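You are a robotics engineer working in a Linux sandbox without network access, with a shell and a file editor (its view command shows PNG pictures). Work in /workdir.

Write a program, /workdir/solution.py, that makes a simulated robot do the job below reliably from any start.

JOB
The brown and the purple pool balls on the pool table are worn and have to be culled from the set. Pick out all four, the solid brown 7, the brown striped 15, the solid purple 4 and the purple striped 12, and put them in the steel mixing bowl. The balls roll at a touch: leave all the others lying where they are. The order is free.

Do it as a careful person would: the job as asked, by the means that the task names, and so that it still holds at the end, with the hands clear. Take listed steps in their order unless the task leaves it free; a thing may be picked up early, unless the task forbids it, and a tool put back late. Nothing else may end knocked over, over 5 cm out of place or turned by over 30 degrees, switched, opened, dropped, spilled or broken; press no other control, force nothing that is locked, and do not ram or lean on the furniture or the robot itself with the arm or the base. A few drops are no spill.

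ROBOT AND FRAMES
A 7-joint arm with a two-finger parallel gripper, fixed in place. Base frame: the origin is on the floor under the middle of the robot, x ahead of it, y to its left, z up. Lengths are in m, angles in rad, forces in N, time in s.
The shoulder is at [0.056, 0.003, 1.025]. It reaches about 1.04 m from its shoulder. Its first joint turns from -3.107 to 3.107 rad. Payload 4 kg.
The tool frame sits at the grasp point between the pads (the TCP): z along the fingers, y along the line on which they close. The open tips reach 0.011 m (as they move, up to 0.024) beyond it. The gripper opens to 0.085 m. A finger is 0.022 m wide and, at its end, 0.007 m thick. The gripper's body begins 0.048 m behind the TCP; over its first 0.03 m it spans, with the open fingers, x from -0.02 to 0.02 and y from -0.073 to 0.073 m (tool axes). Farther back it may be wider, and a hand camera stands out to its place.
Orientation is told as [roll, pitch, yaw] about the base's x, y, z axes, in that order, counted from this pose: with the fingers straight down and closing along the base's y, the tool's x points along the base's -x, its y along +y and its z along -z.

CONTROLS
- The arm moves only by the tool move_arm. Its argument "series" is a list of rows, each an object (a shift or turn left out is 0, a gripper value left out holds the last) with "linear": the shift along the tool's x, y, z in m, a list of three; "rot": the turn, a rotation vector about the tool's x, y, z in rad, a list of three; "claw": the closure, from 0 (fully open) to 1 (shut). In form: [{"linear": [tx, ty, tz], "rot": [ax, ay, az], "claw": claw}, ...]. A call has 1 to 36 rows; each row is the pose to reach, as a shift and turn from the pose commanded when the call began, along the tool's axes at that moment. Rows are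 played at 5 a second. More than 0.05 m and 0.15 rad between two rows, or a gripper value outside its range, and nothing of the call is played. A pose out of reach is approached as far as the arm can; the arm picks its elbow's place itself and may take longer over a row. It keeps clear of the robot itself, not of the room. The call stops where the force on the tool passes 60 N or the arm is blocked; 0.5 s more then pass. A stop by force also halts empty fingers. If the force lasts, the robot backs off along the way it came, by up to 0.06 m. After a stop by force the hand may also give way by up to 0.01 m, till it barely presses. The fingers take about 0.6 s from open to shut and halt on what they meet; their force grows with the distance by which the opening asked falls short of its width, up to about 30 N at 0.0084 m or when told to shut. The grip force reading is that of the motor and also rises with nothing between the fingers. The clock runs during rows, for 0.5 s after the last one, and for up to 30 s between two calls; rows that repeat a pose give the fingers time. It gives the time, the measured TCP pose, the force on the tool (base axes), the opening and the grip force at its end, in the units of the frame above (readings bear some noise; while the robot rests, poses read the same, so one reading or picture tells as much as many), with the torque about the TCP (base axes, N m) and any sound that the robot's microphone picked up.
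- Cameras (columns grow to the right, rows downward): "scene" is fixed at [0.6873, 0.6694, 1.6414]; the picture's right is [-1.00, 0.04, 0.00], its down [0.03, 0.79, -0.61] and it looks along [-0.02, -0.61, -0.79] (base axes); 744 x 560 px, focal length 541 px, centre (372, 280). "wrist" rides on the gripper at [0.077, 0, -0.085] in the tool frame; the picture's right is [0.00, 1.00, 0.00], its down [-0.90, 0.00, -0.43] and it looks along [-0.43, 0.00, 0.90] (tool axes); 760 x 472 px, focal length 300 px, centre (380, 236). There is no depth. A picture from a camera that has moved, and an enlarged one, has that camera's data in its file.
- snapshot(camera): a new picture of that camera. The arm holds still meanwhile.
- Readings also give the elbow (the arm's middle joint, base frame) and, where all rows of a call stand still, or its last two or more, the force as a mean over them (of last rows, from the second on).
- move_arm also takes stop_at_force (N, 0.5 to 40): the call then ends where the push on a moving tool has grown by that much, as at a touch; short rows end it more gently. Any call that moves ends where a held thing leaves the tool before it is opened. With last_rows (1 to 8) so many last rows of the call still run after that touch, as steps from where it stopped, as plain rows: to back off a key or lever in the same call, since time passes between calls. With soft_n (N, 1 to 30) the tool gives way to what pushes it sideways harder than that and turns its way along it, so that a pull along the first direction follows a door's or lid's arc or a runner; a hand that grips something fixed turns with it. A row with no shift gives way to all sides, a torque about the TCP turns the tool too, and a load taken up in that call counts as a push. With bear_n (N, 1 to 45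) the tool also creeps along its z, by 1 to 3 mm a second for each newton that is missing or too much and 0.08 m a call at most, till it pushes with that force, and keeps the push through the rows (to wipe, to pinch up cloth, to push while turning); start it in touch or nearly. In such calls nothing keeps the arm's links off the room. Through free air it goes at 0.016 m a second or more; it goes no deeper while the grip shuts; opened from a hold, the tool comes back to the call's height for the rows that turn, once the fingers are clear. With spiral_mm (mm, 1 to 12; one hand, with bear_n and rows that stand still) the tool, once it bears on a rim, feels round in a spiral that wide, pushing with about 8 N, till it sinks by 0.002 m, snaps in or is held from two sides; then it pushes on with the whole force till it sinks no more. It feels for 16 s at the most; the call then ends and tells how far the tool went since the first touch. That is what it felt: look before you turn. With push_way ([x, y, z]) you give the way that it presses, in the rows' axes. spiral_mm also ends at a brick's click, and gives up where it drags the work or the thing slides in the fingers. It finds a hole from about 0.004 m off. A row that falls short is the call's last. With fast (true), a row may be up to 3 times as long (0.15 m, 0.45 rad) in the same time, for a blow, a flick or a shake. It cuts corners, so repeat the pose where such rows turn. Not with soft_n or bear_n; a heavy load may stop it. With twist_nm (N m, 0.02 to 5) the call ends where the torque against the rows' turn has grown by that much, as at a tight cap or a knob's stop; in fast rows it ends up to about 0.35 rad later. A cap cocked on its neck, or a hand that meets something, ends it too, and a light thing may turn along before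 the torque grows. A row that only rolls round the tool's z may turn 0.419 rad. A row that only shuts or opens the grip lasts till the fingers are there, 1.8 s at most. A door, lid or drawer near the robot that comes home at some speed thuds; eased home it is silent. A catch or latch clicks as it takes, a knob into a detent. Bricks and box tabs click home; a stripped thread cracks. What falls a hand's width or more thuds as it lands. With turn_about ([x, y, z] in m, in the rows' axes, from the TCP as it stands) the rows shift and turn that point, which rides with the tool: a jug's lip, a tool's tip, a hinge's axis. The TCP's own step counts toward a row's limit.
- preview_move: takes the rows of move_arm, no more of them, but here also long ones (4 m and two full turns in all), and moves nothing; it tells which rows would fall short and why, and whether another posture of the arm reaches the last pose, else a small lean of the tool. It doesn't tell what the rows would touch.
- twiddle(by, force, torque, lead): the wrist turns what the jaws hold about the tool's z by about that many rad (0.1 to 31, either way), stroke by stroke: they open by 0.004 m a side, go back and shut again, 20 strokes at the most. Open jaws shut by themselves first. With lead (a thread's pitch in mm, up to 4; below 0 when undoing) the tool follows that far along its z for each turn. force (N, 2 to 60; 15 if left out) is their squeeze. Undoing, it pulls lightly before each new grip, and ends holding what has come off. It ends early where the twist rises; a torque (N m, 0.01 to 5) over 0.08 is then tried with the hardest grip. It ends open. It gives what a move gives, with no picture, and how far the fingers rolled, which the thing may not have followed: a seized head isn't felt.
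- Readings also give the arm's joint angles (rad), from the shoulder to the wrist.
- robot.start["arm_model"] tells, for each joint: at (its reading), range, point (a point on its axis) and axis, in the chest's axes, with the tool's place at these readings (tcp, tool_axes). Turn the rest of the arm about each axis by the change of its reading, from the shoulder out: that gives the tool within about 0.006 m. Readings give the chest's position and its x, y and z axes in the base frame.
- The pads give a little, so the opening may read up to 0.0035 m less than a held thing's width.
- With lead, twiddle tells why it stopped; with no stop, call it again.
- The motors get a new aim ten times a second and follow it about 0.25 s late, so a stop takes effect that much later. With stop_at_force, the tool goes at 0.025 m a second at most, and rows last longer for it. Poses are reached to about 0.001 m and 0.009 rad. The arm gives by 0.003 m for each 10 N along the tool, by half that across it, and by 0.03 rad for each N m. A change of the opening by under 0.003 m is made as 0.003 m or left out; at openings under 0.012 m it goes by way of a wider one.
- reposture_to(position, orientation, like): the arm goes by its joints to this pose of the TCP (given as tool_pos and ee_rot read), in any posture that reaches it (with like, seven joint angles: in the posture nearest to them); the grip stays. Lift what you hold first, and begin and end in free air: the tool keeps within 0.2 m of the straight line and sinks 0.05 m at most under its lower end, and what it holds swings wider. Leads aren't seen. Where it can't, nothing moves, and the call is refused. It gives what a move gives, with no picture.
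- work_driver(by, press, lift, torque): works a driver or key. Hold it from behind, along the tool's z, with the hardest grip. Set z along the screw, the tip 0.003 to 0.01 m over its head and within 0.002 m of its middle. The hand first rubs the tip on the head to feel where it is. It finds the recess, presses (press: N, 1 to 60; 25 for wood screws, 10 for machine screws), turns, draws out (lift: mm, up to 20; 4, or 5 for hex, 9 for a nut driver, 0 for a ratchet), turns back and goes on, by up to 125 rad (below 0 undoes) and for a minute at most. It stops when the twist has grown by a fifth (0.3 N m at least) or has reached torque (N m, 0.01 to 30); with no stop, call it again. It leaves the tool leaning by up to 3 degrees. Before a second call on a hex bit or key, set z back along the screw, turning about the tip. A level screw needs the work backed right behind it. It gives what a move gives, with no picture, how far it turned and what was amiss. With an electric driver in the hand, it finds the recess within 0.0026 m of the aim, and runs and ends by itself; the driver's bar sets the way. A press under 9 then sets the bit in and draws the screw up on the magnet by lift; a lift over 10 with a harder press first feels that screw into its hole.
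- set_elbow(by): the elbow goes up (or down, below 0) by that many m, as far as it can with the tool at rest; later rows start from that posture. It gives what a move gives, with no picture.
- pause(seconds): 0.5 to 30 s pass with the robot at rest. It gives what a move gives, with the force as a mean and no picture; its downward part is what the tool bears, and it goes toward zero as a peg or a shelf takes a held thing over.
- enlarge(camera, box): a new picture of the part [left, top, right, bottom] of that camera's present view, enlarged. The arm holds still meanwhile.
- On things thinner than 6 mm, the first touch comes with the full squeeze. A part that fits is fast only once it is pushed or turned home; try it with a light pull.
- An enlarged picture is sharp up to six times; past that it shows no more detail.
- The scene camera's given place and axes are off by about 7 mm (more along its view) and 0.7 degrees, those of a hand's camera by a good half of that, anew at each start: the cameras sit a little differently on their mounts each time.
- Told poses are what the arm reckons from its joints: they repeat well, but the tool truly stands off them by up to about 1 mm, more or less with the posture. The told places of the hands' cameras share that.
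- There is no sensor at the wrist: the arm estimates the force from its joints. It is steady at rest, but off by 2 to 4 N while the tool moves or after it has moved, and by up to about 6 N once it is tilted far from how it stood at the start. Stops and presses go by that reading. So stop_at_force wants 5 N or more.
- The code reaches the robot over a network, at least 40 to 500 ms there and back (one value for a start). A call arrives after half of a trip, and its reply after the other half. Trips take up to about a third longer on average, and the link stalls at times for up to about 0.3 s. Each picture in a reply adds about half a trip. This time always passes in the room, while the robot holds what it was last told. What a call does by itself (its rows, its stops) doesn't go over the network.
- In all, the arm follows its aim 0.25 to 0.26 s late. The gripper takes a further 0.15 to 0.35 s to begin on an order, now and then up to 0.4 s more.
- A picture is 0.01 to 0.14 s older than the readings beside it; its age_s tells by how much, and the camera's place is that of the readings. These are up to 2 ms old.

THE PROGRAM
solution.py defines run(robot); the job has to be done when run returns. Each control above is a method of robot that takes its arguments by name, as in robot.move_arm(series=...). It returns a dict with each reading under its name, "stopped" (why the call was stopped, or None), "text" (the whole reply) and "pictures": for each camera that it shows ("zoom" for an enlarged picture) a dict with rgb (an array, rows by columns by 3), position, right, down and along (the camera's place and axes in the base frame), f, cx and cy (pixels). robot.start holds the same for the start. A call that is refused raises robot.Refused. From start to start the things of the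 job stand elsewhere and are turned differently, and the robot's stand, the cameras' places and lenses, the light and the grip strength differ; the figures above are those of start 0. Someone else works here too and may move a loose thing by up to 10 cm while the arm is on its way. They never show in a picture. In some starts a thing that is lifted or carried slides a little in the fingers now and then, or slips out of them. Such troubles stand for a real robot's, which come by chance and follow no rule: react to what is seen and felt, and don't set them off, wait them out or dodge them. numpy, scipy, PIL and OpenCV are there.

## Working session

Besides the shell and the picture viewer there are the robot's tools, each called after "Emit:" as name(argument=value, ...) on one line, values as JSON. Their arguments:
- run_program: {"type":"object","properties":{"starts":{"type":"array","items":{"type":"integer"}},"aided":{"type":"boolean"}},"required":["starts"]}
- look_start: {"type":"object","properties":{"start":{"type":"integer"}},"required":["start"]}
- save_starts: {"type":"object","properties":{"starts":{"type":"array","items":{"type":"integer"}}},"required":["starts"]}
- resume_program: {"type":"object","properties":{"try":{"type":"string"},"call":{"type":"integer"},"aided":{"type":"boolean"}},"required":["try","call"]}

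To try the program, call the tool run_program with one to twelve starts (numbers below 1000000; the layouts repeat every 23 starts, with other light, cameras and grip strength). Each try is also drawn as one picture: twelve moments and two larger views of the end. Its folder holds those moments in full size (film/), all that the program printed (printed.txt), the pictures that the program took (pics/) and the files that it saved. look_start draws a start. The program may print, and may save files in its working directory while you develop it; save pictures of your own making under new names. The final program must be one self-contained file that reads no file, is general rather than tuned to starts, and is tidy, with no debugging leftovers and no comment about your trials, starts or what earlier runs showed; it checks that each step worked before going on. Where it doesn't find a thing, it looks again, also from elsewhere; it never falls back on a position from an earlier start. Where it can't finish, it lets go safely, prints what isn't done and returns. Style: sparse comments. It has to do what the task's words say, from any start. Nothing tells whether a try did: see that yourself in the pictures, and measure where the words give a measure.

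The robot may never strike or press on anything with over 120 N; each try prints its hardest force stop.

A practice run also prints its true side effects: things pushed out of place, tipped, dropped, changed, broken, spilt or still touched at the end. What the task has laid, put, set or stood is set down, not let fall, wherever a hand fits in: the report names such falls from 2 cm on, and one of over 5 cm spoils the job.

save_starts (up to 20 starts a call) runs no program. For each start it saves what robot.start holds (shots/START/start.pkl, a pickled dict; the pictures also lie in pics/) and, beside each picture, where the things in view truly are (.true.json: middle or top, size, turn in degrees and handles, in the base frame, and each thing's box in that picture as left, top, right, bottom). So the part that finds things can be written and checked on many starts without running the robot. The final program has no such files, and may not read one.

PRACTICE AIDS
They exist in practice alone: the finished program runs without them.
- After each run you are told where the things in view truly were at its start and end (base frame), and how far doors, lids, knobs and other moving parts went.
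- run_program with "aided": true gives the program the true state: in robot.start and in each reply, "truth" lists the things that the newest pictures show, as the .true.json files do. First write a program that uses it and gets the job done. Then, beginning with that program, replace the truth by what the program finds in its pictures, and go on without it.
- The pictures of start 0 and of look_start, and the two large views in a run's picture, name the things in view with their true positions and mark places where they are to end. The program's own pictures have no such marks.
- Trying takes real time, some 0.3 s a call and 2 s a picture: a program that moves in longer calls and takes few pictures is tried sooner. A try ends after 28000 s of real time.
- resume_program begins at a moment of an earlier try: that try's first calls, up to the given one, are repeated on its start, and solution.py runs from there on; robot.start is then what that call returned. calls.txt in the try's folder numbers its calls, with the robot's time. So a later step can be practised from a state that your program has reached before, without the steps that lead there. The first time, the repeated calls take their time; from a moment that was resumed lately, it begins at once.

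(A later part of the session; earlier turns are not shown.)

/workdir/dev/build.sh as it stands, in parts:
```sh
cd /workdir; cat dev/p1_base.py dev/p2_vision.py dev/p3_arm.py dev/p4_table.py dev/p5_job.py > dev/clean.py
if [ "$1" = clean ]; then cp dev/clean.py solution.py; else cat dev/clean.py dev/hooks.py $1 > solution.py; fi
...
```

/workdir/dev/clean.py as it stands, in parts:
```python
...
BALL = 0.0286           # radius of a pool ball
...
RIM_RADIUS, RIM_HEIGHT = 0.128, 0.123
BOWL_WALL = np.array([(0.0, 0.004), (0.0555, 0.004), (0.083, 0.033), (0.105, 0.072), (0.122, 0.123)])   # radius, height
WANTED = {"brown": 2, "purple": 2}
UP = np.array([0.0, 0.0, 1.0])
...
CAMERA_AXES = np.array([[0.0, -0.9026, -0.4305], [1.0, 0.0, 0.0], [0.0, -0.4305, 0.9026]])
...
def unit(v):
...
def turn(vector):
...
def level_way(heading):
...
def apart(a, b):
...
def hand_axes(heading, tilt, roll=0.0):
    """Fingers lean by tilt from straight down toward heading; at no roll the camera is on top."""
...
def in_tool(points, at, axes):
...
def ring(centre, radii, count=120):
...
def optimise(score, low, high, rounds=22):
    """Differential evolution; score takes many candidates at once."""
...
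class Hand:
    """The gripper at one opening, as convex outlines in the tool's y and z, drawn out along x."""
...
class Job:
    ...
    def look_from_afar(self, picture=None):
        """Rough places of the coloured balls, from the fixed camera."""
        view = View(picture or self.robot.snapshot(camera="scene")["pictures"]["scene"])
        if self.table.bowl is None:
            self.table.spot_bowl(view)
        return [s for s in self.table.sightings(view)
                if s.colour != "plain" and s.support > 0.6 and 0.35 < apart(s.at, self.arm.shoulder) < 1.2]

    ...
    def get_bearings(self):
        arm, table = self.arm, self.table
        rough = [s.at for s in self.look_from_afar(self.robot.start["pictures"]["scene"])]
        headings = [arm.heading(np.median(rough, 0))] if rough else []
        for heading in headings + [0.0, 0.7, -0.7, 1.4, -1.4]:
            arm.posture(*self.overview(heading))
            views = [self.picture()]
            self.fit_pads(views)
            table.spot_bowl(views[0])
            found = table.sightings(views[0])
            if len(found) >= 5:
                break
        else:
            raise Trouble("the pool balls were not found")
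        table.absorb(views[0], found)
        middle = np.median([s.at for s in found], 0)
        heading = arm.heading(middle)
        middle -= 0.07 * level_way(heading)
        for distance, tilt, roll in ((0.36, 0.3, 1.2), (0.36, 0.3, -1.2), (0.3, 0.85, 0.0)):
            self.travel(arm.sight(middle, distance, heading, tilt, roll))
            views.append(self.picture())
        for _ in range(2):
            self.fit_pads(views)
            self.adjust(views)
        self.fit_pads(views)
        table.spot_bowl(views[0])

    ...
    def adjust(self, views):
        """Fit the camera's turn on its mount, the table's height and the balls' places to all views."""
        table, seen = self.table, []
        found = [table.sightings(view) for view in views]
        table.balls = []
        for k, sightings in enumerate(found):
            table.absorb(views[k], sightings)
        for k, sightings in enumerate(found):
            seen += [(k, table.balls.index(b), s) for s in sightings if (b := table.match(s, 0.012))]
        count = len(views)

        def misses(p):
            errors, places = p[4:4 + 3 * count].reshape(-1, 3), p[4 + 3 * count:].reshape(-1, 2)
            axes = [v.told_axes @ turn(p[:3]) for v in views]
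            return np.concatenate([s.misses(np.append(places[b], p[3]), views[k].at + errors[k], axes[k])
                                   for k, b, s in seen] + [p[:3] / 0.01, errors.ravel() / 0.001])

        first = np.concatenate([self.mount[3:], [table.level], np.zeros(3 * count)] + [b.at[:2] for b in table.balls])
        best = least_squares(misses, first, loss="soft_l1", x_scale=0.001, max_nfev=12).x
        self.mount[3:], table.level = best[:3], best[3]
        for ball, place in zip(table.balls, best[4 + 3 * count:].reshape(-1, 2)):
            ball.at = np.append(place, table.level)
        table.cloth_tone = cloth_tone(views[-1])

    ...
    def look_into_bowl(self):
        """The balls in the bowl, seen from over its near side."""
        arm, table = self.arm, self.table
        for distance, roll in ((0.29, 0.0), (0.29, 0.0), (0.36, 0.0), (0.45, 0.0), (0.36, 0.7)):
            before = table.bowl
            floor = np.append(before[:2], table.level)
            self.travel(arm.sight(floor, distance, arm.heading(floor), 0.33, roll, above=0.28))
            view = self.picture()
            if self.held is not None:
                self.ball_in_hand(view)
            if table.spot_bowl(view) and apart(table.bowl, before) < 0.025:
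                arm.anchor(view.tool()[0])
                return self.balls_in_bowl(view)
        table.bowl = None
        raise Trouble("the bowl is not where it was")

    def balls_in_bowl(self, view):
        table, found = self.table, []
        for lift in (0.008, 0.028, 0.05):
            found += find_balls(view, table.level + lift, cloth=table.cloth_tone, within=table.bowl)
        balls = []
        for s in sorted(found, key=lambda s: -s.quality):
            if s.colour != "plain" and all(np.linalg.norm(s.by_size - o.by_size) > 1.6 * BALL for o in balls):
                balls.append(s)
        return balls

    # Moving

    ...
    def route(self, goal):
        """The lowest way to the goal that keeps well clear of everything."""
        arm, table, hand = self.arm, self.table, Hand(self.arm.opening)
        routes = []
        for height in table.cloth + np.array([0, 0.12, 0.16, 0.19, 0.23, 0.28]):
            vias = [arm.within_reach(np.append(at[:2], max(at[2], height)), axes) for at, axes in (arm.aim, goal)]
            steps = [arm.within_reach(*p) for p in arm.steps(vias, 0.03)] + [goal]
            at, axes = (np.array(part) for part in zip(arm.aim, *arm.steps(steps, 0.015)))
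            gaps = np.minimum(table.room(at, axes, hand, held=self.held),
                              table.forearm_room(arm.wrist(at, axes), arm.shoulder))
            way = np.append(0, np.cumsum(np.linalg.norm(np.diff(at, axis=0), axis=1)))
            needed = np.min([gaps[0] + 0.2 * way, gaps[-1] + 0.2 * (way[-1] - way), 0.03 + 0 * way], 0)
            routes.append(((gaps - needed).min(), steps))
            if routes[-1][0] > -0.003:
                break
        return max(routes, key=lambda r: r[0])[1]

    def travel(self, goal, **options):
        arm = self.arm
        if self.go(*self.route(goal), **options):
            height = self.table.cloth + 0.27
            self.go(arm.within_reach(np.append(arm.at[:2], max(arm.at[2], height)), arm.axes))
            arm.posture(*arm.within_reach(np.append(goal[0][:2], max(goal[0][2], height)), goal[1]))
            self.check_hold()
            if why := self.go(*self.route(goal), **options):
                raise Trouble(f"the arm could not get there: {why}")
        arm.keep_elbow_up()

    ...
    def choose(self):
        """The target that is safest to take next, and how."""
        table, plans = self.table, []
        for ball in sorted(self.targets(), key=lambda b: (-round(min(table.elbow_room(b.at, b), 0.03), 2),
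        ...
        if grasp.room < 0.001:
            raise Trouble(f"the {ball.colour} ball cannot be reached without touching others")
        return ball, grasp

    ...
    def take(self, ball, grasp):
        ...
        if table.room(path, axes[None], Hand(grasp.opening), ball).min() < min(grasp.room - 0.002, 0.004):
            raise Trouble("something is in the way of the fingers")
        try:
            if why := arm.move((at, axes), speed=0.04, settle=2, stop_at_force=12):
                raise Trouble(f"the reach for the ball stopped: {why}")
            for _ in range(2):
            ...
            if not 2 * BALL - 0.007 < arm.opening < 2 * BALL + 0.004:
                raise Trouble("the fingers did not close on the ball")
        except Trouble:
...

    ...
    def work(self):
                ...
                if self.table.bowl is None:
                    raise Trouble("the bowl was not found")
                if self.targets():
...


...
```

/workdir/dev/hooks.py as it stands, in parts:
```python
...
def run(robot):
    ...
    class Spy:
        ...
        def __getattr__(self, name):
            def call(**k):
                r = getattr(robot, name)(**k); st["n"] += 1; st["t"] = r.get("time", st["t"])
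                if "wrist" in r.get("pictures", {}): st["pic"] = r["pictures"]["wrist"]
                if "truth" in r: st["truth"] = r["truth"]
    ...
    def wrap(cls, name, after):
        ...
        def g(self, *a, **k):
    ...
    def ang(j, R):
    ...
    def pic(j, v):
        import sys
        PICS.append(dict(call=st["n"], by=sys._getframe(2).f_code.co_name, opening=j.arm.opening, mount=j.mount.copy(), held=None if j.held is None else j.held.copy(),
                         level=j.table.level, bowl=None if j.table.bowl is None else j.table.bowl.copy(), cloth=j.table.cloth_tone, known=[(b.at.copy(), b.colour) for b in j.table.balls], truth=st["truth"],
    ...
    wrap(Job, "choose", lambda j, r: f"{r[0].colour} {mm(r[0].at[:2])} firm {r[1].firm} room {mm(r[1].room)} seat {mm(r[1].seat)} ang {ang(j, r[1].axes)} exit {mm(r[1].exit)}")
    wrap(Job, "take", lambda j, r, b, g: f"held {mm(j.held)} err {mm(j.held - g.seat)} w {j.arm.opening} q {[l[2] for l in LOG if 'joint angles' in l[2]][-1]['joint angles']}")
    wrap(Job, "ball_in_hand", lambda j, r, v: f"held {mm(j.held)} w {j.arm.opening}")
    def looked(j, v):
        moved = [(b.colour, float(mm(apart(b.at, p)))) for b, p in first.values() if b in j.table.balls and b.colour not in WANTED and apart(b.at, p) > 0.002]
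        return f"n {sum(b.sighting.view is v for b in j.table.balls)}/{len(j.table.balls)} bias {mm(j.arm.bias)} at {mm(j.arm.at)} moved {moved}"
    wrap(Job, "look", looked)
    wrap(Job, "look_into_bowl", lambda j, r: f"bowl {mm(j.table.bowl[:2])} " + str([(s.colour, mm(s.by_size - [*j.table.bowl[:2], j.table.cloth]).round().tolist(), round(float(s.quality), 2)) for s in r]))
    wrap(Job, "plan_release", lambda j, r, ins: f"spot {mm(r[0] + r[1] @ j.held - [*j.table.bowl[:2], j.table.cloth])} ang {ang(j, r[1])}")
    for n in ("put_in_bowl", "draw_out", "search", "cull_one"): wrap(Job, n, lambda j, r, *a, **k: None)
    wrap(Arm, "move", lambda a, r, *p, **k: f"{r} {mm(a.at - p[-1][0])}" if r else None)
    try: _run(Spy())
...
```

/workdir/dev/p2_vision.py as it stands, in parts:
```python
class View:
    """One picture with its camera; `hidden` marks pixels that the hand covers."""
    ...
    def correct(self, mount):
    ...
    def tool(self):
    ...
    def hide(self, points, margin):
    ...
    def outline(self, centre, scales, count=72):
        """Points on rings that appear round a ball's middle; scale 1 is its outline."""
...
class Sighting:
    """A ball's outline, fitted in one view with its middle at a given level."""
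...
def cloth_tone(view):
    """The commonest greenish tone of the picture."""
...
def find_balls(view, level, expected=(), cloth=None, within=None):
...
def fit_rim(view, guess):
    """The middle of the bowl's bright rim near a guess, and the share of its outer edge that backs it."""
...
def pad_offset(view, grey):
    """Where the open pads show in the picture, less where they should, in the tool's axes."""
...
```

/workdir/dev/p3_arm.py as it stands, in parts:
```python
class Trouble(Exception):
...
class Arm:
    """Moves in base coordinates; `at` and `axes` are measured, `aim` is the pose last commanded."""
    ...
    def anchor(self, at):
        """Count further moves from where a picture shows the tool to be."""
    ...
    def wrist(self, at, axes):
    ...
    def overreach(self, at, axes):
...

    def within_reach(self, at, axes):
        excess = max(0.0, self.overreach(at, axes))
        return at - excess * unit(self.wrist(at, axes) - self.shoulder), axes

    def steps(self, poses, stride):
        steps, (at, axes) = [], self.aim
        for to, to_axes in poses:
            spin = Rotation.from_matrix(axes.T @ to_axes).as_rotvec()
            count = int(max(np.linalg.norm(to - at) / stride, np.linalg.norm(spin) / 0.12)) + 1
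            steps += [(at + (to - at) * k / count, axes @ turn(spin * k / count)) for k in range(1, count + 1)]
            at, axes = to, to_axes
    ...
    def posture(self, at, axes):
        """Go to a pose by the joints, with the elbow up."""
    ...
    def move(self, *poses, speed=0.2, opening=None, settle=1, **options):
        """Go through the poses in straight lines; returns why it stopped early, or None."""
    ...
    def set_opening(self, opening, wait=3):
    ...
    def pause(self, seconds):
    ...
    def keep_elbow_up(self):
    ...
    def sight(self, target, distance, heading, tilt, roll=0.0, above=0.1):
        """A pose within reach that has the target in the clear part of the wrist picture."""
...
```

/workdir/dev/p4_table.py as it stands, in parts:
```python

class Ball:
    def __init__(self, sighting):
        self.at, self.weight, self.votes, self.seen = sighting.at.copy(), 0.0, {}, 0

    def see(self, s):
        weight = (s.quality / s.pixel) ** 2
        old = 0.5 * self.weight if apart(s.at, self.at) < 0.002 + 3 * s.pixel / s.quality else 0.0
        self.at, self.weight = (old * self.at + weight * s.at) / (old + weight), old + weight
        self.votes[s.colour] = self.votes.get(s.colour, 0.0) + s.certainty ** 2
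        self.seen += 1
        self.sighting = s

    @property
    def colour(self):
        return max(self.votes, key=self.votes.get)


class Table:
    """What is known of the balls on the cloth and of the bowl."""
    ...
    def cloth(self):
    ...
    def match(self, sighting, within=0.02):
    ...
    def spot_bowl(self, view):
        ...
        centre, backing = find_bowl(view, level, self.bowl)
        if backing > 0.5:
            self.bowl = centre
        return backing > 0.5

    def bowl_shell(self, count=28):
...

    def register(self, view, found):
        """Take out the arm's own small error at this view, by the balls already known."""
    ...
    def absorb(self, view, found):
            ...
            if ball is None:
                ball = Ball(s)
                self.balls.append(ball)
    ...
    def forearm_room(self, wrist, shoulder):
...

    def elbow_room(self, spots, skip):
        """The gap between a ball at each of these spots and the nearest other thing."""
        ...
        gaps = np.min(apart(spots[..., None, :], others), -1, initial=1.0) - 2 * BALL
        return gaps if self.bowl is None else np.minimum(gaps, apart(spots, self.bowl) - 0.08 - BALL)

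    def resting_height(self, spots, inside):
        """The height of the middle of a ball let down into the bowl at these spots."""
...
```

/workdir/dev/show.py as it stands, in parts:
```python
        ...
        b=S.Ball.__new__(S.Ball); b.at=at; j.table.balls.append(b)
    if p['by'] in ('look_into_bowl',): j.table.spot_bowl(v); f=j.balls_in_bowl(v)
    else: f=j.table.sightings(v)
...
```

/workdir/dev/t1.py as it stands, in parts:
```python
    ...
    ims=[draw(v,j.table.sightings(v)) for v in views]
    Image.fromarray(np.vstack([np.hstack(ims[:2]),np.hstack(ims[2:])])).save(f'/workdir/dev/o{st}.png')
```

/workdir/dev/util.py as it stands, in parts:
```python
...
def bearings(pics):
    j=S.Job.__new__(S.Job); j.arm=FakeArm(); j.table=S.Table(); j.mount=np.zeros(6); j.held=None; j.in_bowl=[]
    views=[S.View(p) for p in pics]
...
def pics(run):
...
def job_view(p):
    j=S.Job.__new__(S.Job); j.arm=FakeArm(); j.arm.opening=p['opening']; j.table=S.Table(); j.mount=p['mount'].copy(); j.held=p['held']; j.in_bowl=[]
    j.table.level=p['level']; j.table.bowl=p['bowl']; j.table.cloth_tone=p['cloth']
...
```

```bash
cd /workdir && cp dev/p5_job.py dev/p5_old.py && python3 - <<'E'
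p='dev/p4_table.py'; s=open(p).read()
old=s[s.index("class Ball:"):s.index("    @property\n    def colour")]
new='''class Ball:
    """A ball on the cloth; `proof` grows with each clear sight of it."""

    def __init__(self, at):
        self.at, self.weight, self.proof, self.votes = at.copy(), 0.0, 0.0, {}
        self.view, self.failed_grips = None, []

    def see(self, s):
        weight = (s.quality / s.pixel) ** 2
        old = 0.5 * self.weight if apart(s.at, self.at) < 0.002 + 3 * s.pixel / s.quality else 0.0
        self.at, self.weight = (old * self.at + weight * s.at) / (old + weight), old + weight
        self.votes[s.colour] = self.votes.get(s.colour, 0.0) + s.certainty ** 2
        self.proof += s.quality ** 2
        self.view = s.view

'''
s=s.replace(old,new)
s=s.replace("ball = Ball(s)","ball = Ball(s.at)")
s=s.replace('''        if backing > 0.5:
            self.bowl = centre
        return backing > 0.5
''','''        if backing < 0.58:
            return False
        self.bowl = centre
        self.balls = [b for b in self.balls if apart(b.at, centre) > 0.09]
        return True
''')
s=s.replace("elbow_room","free_space").replace("apart(spots, self.bowl) - 0.08 - BALL","apart(spots, self.bowl) - 0.09 - BALL")
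s=s.replace('''    def resting_height(''','''    def way_out(self, ball, shoulder):
        """A level shift that brings the ball into the open, or None where others hem it in."""
        ways = level_way(np.radians(np.arange(0, 360, 3)))
        options = []
        for length in (0.07, 0.1):
            path = ball.at + np.linspace(0.008, length, 12)[:, None, None] * ways
            gaps = self.free_space(path, ball)
            further = apart(path[-1], shoulder) - apart(ball.at, shoulder)
            worth = np.minimum(gaps.min(0), 0.01) + 0.05 * np.minimum(gaps[-1], 0.06) - 0.01 * further
            k = worth.argmax()
            options.append((worth[k], gaps[:, k].min(), length * ways[k]))
        _, gap, shift = max(options, key=lambda option: option[0])
        return shift if gap > min(0.002, self.free_space(ball.at, ball)) else None

    def resting_height(''')
open(p,'w').write(s)

p='dev/p3_arm.py'; s=open(p).read()
s=s.replace('''    def within_reach(self, at, axes):
        excess = max(0.0, self.overreach(at, axes))
        return at - excess * unit(self.wrist(at, axes) - self.shoulder), axes
''','''    def within_reach(self, at, axes):
        excess = max(0.0, self.overreach(at, axes))
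        return at - excess * unit(self.wrist(at, axes) - self.shoulder), axes

    def shifted(self, by):
        return self.within_reach(self.aim[0] + by, self.aim[1])

    def raised(self, pose, height):
        return self.within_reach(np.append(pose[0][:2], max(pose[0][2], height)), pose[1])
''')
open(p,'w').write(s)
E
cat > dev/p5_job.py <<'E'

class Grasp:
    """A way to take a ball: the tool's axes and the seat, where the ball's middle lies in them.

    A firm grasp has the ball deep between the pads. Where neighbours leave no room for that,
    the fingertips only pinch it, which is enough to draw it out just over the cloth.
    """

    def __init__(self, table, arm, ball, firm):
        self.firm = firm
        free = table.free_space(ball.at, ball) > 0.04
        shift = None if free and firm else table.way_out(ball, arm.shoulder)
        self.exit = 0.05 * UP if shift is None else shift + 0.004 * UP
        self.opening = 2 * BALL + (0.014 if free else 0.007)
        self.hand, shut = Hand(self.opening), Hand(2 * BALL)
        self.clear_height = table.level + BALL + 0.012
        ahead = arm.heading(ball.at)

        def poses(x):
            axes = hand_axes(ahead + x[:, 0], x[:, 1], x[:, 2])
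            seat = np.column_stack([x[:, 3], np.zeros(len(x)), shut.tip - x[:, 4]])
            return ball.at - (axes @ seat[..., None])[..., 0], axes, seat

        def room(at, axes):
            way_in = [at - back * axes[..., 2] + up * UP for back, up in ((0, 0), (0.015, 0), (0.035, 0), (0.035, 0.015))]
            way_out = [at + length * unit(self.exit) for length in (0.002, 0.015, 0.03)]
            return np.min([table.room(np.array(way_in), axes[None], self.hand, ball).min(0),
                           table.room(np.array(way_out), axes[None], shut, ball).min(0),
                           table.forearm_room(arm.wrist(at, axes), arm.shoulder)], 0)

        def score(x):
            at, axes, _ = poses(x)
            bite = x[:, 4] if firm else np.minimum(0.011 - np.abs(x[:, 3]), x[:, 4])
            worth = np.minimum(room(at, axes), 0.009 if firm else bite + 0.003) + 0.15 * bite
            worth -= 0.001 * (x[:, 0] ** 2 + x[:, 2] ** 2 + (x[:, 1] - 0.25) ** 2)
            for closing in ball.failed_grips:
                worth -= 0.004 * (np.abs(axes[..., 1] @ closing) > 0.9)
            return worth - 2 * np.maximum(0, arm.overreach(at, axes))

        swing, lean = (1.6, -0.5) if apart(ball.at, table.bowl) < 0.22 else (0.9, 0.0)
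        seats = [(0.001, 0.014), (0.002, 0.018)] if firm else [(-0.009, 0.002), (0.009, 0.012)]
        best = optimise(score, [-swing, lean, -1.5, *seats[0]], [swing, 1.33, 1.5, *seats[1]], 16 if free else 30)
        at, axes, seat = poses(best[None])
        self.axes, self.seat = axes[0], seat[0]
        self.room = room(at, axes)[0] - 2 * max(0.0, arm.overreach(at, axes)[0] - 0.003)
        if shift is None and not firm:
            self.room = -1.0

    def approach(self, centre):
        """Three poses: clear above all balls, just short of the ball, and round it."""
        at = centre - self.axes @ self.seat
        near = at - 0.035 * self.axes[:, 2]
        lowest = near[2] + (self.hand.corners @ self.axes[2]).min()
        return [(p, self.axes) for p in (near + max(0.015, self.clear_height - lowest) * UP, near, at)]


class Job:
    def __init__(self, robot):
        self.robot, self.arm, self.table = robot, Arm(robot), Table()
        self.mount = np.zeros(6)
        self.carried = self.seat = self.lifted_from = None
        self.in_bowl, self.bumps = [], []

    # Looking

    def picture(self):
        view = View(self.robot.snapshot(camera="wrist")["pictures"]["wrist"])
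        self.prepare(view)
        return view

    def prepare(self, view):
        view.correct(self.mount)
        view.hidden[:] = 0
        at, axes = view.tool()
        for solid in Hand(self.arm.opening).solids[:12]:
            view.hide(at + solid @ axes.T, 4 if self.mount.any() else 16)
        if self.carried:
            self.find_seat(view)
            view.hide(view.outline(at + axes @ self.seat, [1.03])[:, 0], 3)

    def find_seat(self, view):
        """Follow the carried ball if it has slid in the fingers."""
        at, axes = view.tool()
        shifts = [(x, 0, z) for x in (0, -0.006, 0.006, -0.012) for z in (0, 0.008, -0.005, 0.015)]
        best = max((Sighting(view, at + axes @ (self.seat + shift)) for shift in shifts), key=lambda s: s.support)
        if best.support > 0.7:
            self.seat = (best.by_size - at) @ axes * [1, 0, 1]

    def look(self):
        view = self.picture()
        self.table.spot_bowl(view)
        self.table.absorb(view, self.table.register(view, self.table.sightings(view)))
        self.arm.anchor(view.tool()[0])
        return view

    def look_from_afar(self):
        """Rough places of the coloured balls, from the fixed camera."""
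        view = View(self.robot.snapshot(camera="scene")["pictures"]["scene"])
        if self.table.bowl is None:
            self.table.spot_bowl(view)
        return [s for s in self.table.sightings(view)
                if s.colour != "plain" and s.support > 0.6 and 0.35 < apart(s.at, self.arm.shoulder) < 1.2]

    def overview(self, heading):
        spot = np.append(self.arm.shoulder[:2], self.table.level) + 0.78 * level_way(heading)
        return self.arm.sight(spot, 0.52, heading, 0.6)

    def close_view(self, spot):
        return self.arm.sight(spot, 0.36, self.arm.heading(spot), 0.85)

    def get_bearings(self):
        """Find the balls and view them from several sides, which also calibrates the hand camera."""
        arm, table = self.arm, self.table
        rough = [s.at for s in self.look_from_afar()]
        headings = [arm.heading(np.median(rough, 0))] if rough else []
        for heading in headings + [0.0, 0.7, -0.7, 1.4, -1.4]:
            try:
                arm.posture(*self.overview(heading))
            except self.robot.Refused:
                continue
            views = [self.picture()]
            self.fit_pads(views)
            table.spot_bowl(views[0])
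            found = table.sightings(views[0])
            if len(found) >= 5:
                break
        else:
            raise Trouble("the pool balls were not found")
        table.absorb(views[0], found)
        middle = np.median([s.at for s in found], 0)
        heading = arm.heading(middle)
        middle -= 0.07 * level_way(heading)
        for distance, tilt, roll in ((0.36, 0.3, 1.2), (0.36, 0.3, -1.2), (0.3, 0.85, 0.0)):
            self.travel(arm.sight(middle, distance, heading, tilt, roll))
            views.append(self.picture())
        for _ in range(2):
            self.fit_pads(views)
            self.adjust(views)
        self.fit_pads(views)
        table.spot_bowl(views[0])
        table.cloth_tone = cloth_tone(views[-1])

    def fit_pads(self, views):
        grey = np.median([v.smooth.mean(-1) for v in views], 0)
        self.mount[:3] -= pad_offset(views[0], grey) @ CAMERA_AXES
        for view in views:
            self.prepare(view)

    def adjust(self, views):
        """Fit the camera's turn on its mount, the table's height and the balls' places to all views."""
        table, count = self.table, len(views)
        found = [table.sightings(view) for view in views]
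        table.balls = []
        for view, sightings in zip(views, found):
            table.absorb(view, sightings)
        seen = [(k, table.balls.index(b), s) for k in range(count) for s in found[k] if (b := table.match(s, 0.012))]

        def misses(p):
            errors, places = p[4:4 + 3 * count].reshape(-1, 3), p[4 + 3 * count:].reshape(-1, 2)
            axes = [v.told_axes @ turn(p[:3]) for v in views]
            return np.concatenate([s.misses(np.append(places[b], p[3]), views[k].at + errors[k], axes[k])
                                   for k, b, s in seen] + [p[:3] / 0.01, errors.ravel() / 0.001])

        first = np.concatenate([self.mount[3:], [table.level], np.zeros(3 * count)] + [b.at[:2] for b in table.balls])
        best = least_squares(misses, first, loss="soft_l1", x_scale=0.001, max_nfev=12).x
        self.mount[3:], table.level = best[:3], best[3]
        for ball, place in zip(table.balls, best[4 + 3 * count:].reshape(-1, 2)):
            ball.at = np.append(place, table.level)

    def missing(self):
        return [c for c, number in WANTED.items() for _ in range(number - self.in_bowl.count(c))]

    def targets(self):
        chosen = []
        for colour in WANTED:
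            balls = [b for b in self.table.balls if b.colour == colour and b.proof > 0.15]
            chosen += sorted(balls, key=lambda b: -b.proof * b.votes[colour] ** 0.5)[:self.missing().count(colour)]
        return chosen

    def all_in_sight(self):
        return self.table.bowl is not None and (self.carried or len(self.targets()) >= len(self.missing()))

    def search(self):
        """Look for what is missing: where the fixed camera suggests, in the bowl, then all round."""
        arm, table = self.arm, self.table
        self.travel(arm.raised(arm.aim, table.cloth + 0.2))
        hints = [s for s in self.look_from_afar() if s.colour in self.missing() and not self.carried]
        poses = [self.close_view(s.at) for s in hints if all(apart(s.at, b.at) > 0.05 for b in self.targets())]
        middle = arm.heading(np.median([b.at for b in table.balls], 0)) if table.balls else 0.0
        for pose in poses + [self.overview(middle + swing) for swing in (0, 0.5, 1.0, -0.5, -1.0)]:
            if self.all_in_sight():
                return
            self.travel(pose)
            self.look()
        if table.bowl is None:
            raise Trouble("the bowl was not found")
        self.look_into_bowl()

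    def confirm(self, ball):
        """A close look at a ball that has only been glimpsed."""
        self.travel(self.close_view(ball.at))
        before = ball.proof
        self.look()
        ball.proof = max(1.0, ball.proof) if ball.proof > before + 0.4 else 0.0

    def look_into_bowl(self):
        """Count the balls in the bowl from over its near side; returns their middles."""
        arm, table, found = self.arm, self.table, None
        for distance, tilt, roll in ((0.29, 0.33, 0), (0.29, 0.6, 0), (0.42, 0.4, 0), (0.3, 0.4, 0.7)):
            floor = np.append(table.bowl[:2], table.level)
            self.travel(arm.sight(floor, distance, arm.heading(floor), tilt, roll, above=0.28))
            view = self.picture()
            if table.spot_bowl(view) and apart(table.bowl, floor) < 0.025:
                arm.anchor(view.tool()[0])
                found = table.balls_in_bowl(view)
                if len(found) >= len(self.in_bowl) and all(s.colour in WANTED for s in found):
                    break
        if found is None:
            table.bowl = None
            raise Trouble("the bowl is not where it was")
        self.in_bowl = [s.colour for s in found]
        return [s.at if abs(s.at[2] - s.by_size[2]) < 0.01 else s.by_size for s in found]

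    # Moving

    def check_hold(self):
        if self.carried and self.arm.opening < 2 * BALL - 0.009:
            colour, self.carried = self.carried.colour, None
            raise Trouble(f"the {colour} ball slipped out of the fingers")

    def go(self, *poses, **options):
        why = self.arm.move(*poses, **options)
        if why and self.carried:
            self.arm.pause(0.5)
        self.check_hold()
        return why

    def route(self, goal, hand):
        """The lowest way to the goal that keeps well clear of everything."""
        arm, table, routes = self.arm, self.table, []
        for height in table.cloth + np.array([0, 0.12, 0.16, 0.19, 0.23, 0.28]):
            vias = [arm.raised(pose, height) for pose in (arm.aim, goal)]
            steps = [arm.within_reach(*p) for p in arm.steps(vias, 0.03)] + [goal]
            at, axes = (np.array(part) for part in zip(arm.aim, *arm.steps(steps, 0.015)))
            gaps = np.minimum(table.room(at, axes, hand, held=self.seat if self.carried else None),
                              table.forearm_room(arm.wrist(at, axes), arm.shoulder))
            way = np.append(0, np.cumsum(np.linalg.norm(np.diff(at, axis=0), axis=1)))
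            needed = np.minimum(np.minimum(gaps[0] + 0.2 * way, gaps[-1] + 0.2 * (way[-1] - way)), 0.03)
            routes.append(((gaps - needed).min(), steps))
            if routes[-1][0] > -0.003:
                break
        return max(routes, key=lambda route: route[0])[1]

    def travel(self, goal, **options):
        arm, height = self.arm, self.table.cloth + 0.27
        hand = Hand(max(arm.opening, options.get("opening", 0), 2 * BALL))
        if self.go(*self.route(goal, hand), **options):
            self.go(arm.raised(arm.aim, height))
            arm.posture(*arm.raised(goal, height))
            self.check_hold()
            if why := self.go(*self.route(goal, hand), **options):
                raise Trouble(f"the arm could not get there: {why}")
        arm.keep_elbow_up()

    # Taking a ball

    def choose(self):
        """The target that is safest to take next, and how."""
        table, arm, plans = self.table, self.arm, []

        def rank(ball):
            return len(ball.failed_grips), table.free_space(ball.at, ball) < 0.04, apart(ball.at, arm.shoulder)

        for ball in sorted(self.targets(), key=rank):
            for firm, enough in ((True, 0.006), (False, 0.004)):
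                plans.append((ball, Grasp(table, arm, ball, firm)))
                if plans[-1][1].room > enough:
                    return plans[-1]
        ball, grasp = max(plans, key=lambda plan: plan[1].room)
        if grasp.room < 0.001:
            ball.proof = 0.5
            raise Trouble(f"the {ball.colour} ball cannot be reached without touching others")
        return ball, grasp

    def take(self, ball, grasp):
        arm, table, place = self.arm, self.table, ball.at.copy()
        self.travel(arm.within_reach(*grasp.approach(place)[0]), opening=grasp.opening, settle=2)
        if self.look() is not ball.view:
            ball.proof = 0.0
            ball.failed_grips.append(grasp.axes[:, 1])
        if ball not in self.targets() or apart(ball.at, place) > 0.005:
            raise Trouble("the ball is not where it was")
        hover, near, around = grasp.approach(ball.at)
        path = np.array([at for at, _ in arm.steps([near, around], 0.005)])
        if table.room(path, grasp.axes[None], grasp.hand, ball).min() < min(grasp.room - 0.002, 0.004):
            raise Trouble("something is in the way of the fingers")
        try:
            if why := arm.move(near, around, speed=0.04, settle=2, stop_at_force=12):
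                ball.failed_grips.append(grasp.axes[:, 1])
                raise Trouble(f"the reach for the ball stopped: {why}")
            self.close_on(ball, grasp)
        except Trouble:
            self.let_go(grasp.opening, near, arm.within_reach(*hover))
            raise
        self.carried, self.seat = ball, (ball.at - arm.at) @ arm.axes * [1, 0, 1]
        table.balls.remove(ball)

    def close_on(self, ball, grasp):
        arm, place = self.arm, ball.at.copy()
        for _ in range(2):
            self.look()
            if ball not in self.targets() or apart(ball.at, place) > 0.006:
                raise Trouble("the ball is not where it was")
            around = grasp.approach(ball.at)[-1]
            if np.linalg.norm(arm.at - around[0]) < (0.0025 if grasp.firm else 0.0012):
                break
            arm.move(around, settle=2)
        arm.set_opening(2 * BALL - 0.002, wait=1)
        arm.set_opening(2 * BALL - 0.014)
        if not 2 * BALL - 0.007 < arm.opening < 2 * BALL + 0.004:
            ball.failed_grips.append(grasp.axes[:, 1])
            raise Trouble("the fingers did not close on the ball")

    def fetch(self):
        """Take a target out from among the others; a pinched one is set down again for a firm grasp."""
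        ball, grasp = self.choose()
        self.take(ball, grasp)
        self.lifted_from = self.arm.shifted(grasp.exit * [1, 1, 0] + 0.02 * UP)
        self.bumps = []
        try:
            why = self.go(self.arm.shifted(grasp.exit[2] * UP), self.arm.shifted(grasp.exit), speed=0.05)
        except Trouble:
            self.let_go(grasp.opening, self.arm.shifted(-0.035 * grasp.axes[:, 2]))
            raise
        if why or not grasp.firm:
            self.set_down()

    # Putting it down

    def let_go(self, opening, *retreat):
        self.carried = None
        self.arm.set_opening(opening)
        self.arm.move(*retreat, speed=0.08)

    def set_down(self):
        arm, table, ball = self.arm, self.table, self.carried
        self.picture()
        centre = arm.at + arm.axes @ self.seat
        self.go(arm.shifted((table.level - 0.0007 - centre[2]) * UP), speed=0.02, settle=2, stop_at_force=10)
        self.let_go(2 * BALL + 0.007, arm.shifted(-0.055 * arm.axes[:, 2]))
        ball.at, ball.weight, ball.failed_grips = np.append(centre[:2], table.level), 0.0, []
        table.balls.append(ball)
        self.look()

    def plan_release(self, inside):
        """The lowest spot in the bowl for the ball, by the wall and beside the others to leave room."""
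        arm, table, hand = self.arm, self.table, Hand(2 * BALL + 0.007)
        ahead, rim = arm.heading(table.bowl), ring(table.bowl, [RIM_RADIUS - 0.003], 48)[:, 0]

        def poses(x):
            spot = table.bowl + x[:, :1] * level_way(x[:, 1])
            spot[:, 2] = table.resting_height(spot, inside) + x[:, 5]
            return spot, hand_axes(ahead + x[:, 2], x[:, 3], x[:, 4])

        def score(x):
            spot, axes = poses(x)
            at = spot - axes @ self.seat
            corners = at[:, None] + hand.corners @ axes.transpose(0, 2, 1)
            wall = table.cloth + np.interp(apart(corners, table.bowl), *BOWL_WALL.T, right=0)
            room = np.min([0.7 * (corners[..., 2] - wall).min(1), hand.distance(in_tool(rim, at, axes)).min(1) - 0.008,
                           table.forearm_room(arm.wrist(at, axes), arm.shoulder)], 0)
            worth = 3 * np.minimum(room - 0.004, 0) - spot[:, 2] + 0.5 * np.minimum(x[:, 0], 0.042)
            if len(inside):
                worth += np.minimum(hand.distance(in_tool(inside, at, axes)).min(1) - BALL - 0.001, 0)
                worth -= 0.2 * apart(spot[:, None], inside).min(1)
            worth += 0.001 * np.cos(x[:, 1] - ahead) - 0.001 * (x[:, 2] ** 2 + x[:, 4] ** 2 + (x[:, 3] - 0.3) ** 2)
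            return worth - 3 * np.maximum(0, arm.overreach(at + 0.04 * UP, axes))

        best = optimise(score, [0, -4, -0.5, 0, -1.5, 0.001], [0.065, 4, 0.5, 0.9, 1.5, 0.008], 40)
        spot, axes = poses(best[None])
        return spot[0], axes[0]

    def put_in_bowl(self):
        arm, table = self.arm, self.table
        spot, axes = self.plan_release(np.reshape(self.look_into_bowl() + self.bumps, (-1, 3)))
        over = arm.raised((spot - axes @ self.seat, axes), table.bowl[2] + 0.06)
        self.travel(over, speed=0.12)
        centre, backing = fit_rim(self.picture(), table.bowl)
        if backing < 0.3 or apart(centre, table.bowl) > 0.012:
            raise Trouble("the bowl is not where it was")
        at = spot - axes @ self.seat
        self.go(arm.within_reach(at + 0.045 * UP, axes), (at, axes), speed=0.04, stop_at_force=8)
        if arm.at[2] - at[2] > (0.012 if len(self.bumps) < 2 else 0.045):
            self.bumps.append(arm.at + axes @ self.seat - 2 * BALL * UP)
            self.go(over, speed=0.08)
            raise Trouble("the ball met something on its way into the bowl")
        self.in_bowl.append(self.carried.colour)
        self.let_go(2 * BALL + 0.007, arm.shifted(0.04 * UP), over)

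    # The whole job

    def step(self):
        """Do the next thing that needs doing; true once all four are seen in the bowl."""
        if self.table.cloth_tone is None:
            self.get_bearings()
        if not self.all_in_sight():
            self.search()
        doubtful = [b for b in self.targets() if b.proof < 1]
        if self.carried:
            self.put_in_bowl()
        elif doubtful:
            self.confirm(doubtful[0])
        elif self.targets():
            self.fetch()
        else:
            self.look_into_bowl()
            if self.missing():
                raise Trouble("not all four balls have been found")
            return True
        return False

    def work(self):
        troubles = 0
        for _ in range(60):
            try:
                if self.step():
                    return
            except (Trouble, self.robot.Refused) as trouble:
                troubles += 1
                print(f"Setback: {trouble}.")
                if troubles > 12:
                    return
                self.arm.pause(1.0)

    def withdraw(self):
        """Put a ball still held back on the cloth, and lift the hand clear."""
        try:
            if self.carried:
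                self.travel(self.lifted_from)
                self.set_down()
        except (Trouble, self.robot.Refused) as trouble:
            print(f"The ball in hand could not be put back: {trouble}.")
        self.arm.move(self.arm.raised(self.arm.aim, self.table.cloth + 0.3))


def run(robot):
    job = Job(robot)
    try:
        job.work()
    finally:
        job.withdraw()
    if job.missing():
        print(f"Not done. Balls not in the bowl: {', '.join(job.missing())}.")
    else:
        print("Done: both brown and both purple balls are in the bowl.")
E
python3 - <<'E'
p='/workdir/dev/p4_table.py'; s=open(p).read()
s=s.replace('''    def register(self''','''    def balls_in_bowl(self, view):
        """Those on its floor come first, then any that lie higher."""
        balls = []
        for lift, least in ((0.004, 0.4), (0.022, 0.6), (0.045, 0.6)):
            for s in find_balls(view, self.level + lift, cloth=self.cloth_tone, within=self.bowl):
                distinct = all(np.linalg.norm(s.bearing - o.bearing) > 1.1 * BALL / s.range for o in balls)
                if distinct and s.quality > (least if s.colour in WANTED else 0.85):
                    balls.append(s)
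        return balls

    def register(self''')
open(p,'w').write(s)
p='/workdir/dev/hooks.py'; s=open(p).read()
s=s.replace("held=None if j.held is None else j.held.copy()","held=j.seat.copy() if j.carried else None")
s=s.replace("""f"held {mm(j.held)} err {mm(j.held - g.seat)}""","""f"held {mm(j.seat)} err {mm(j.seat - g.seat)}""")
s=s.replace("""wrap(Job, "ball_in_hand", lambda j, r, v: f"held {mm(j.held)} w""","""wrap(Job, "find_seat", lambda j, r, v: f"held {mm(j.seat)} w""")
s=s.replace("b.sighting.view is v","b.view is v")
a=s.index('    wrap(Job, "look_into_bowl"'); b=s.index('    wrap(Arm, "move"')
s=s[:a]+'''    wrap(Job, "look_into_bowl", lambda j, r: f"bowl {mm(j.table.bowl[:2])} " + str([(c[:3], mm(s - [*j.table.bowl[:2], j.table.cloth]).round().tolist()) for c, s in zip(j.in_bowl, r)]))
    wrap(Job, "plan_release", lambda j, r, ins: f"spot {mm(r[0] - [*j.table.bowl[:2], j.table.cloth])} ang {ang(j, r[1])}")
    wrap(Job, "confirm", lambda j, r, b: f"{b.colour} {mm(b.at)} proof {b.proof}")
    wrap(Job, "search", lambda j, r: "done")
    for n in ("put_in_bowl", "set_down", "fetch", "step"): wrap(Job, n, lambda j, r, *a, **k: None)
'''+s[b:]
open(p,'w').write(s)
p='/workdir/dev/util.py'; s=open(p).read()
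s=s.replace("j.held=None;","j.carried=None;").replace("j.held=p['held'];","j.seat=p['held']; j.carried=p['held'] is not None;")
open(p,'w').write(s)
import re,glob
for p in ['ev.py','evb.py','evb2.py','show.py','t3.py']:
    p='/workdir/dev/'+p; s=open(p).read()
    s=re.sub(r"\n *if j.held is not None: j.ball_in_hand\(v\)","",s).replace("j.balls_in_bowl","j.table.balls_in_bowl")
    open(p,'w').write(s)
E
bash dev/build.sh; cd dev; cat > evi.py <<'E'
from util import *
from multiprocessing import Pool
def one(run):
    out=[]
    for p in pics(run):
        if p['by']!='look_into_bowl' or not p['truth']: continue
        j,v=job_view(p); j.table.spot_bowl(v); F=j.table.balls_in_bowl(v)
        at,axes=v.tool()
        B=[np.array(t['centre']) for t in p['truth'] if t['name']=='pool ball']
        b0=[np.array(t['top']) for t in p['truth'] if t['name']=='mixing bowl'][0]
        T=[c for c in B if S.apart(c,b0)<0.07 and c[2]<0.87]
        H=[c for c in B if c[2]>0.9]
        e=[min(np.linalg.norm((s.at if abs(s.at[2] - s.by_size[2]) < 0.01 else s.by_size)-j.table.bowl*[1,1,0]-(c-b0*[1,1,0])) for c in T) for s in F] if T else []
        out.append((run[-10:],p['call'],len(T),[s.colour for s in F],[round(float(s.quality),2) for s in F],e,np.linalg.norm(at+axes@j.seat-H[0]) if H else 0))
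    return out
if __name__=='__main__':
    with Pool(2) as pool: R=sum(pool.map(one,sorted(r for a in sys.argv[1:] for r in glob.glob('/workdir/runs/'+a))),[])
    print(len(R),'bad',[r for r in R if r[2]!=len(r[3]) or any(c not in S.WANTED for c in r[3])])
    print('err',np.percentile(sum([r[5] for r in R],[]),[50,90,100])*1000,'q',np.percentile(sum([r[4] for r in R],[]),[0,10,50]),'seat',np.percentile([r[6] for r in R],[50,90,100])*1000)
E
time python3 evi.py '010*'
```

```text
53 bad [('010_start1', 45, 2, ['brown', 'plain'], [1.0, 1.0], [np.float64(0.0018035096788708265), np.float64(0.0014750896648006622)], np.float64(0.0018205949092526582))]
err [ 1.164  1.968 11.562] q [0.57 0.74 0.9 ] seat [2.065 2.894 3.509]
real	0m20.293s
user	0m32.163s
sys	0m1.280s
```

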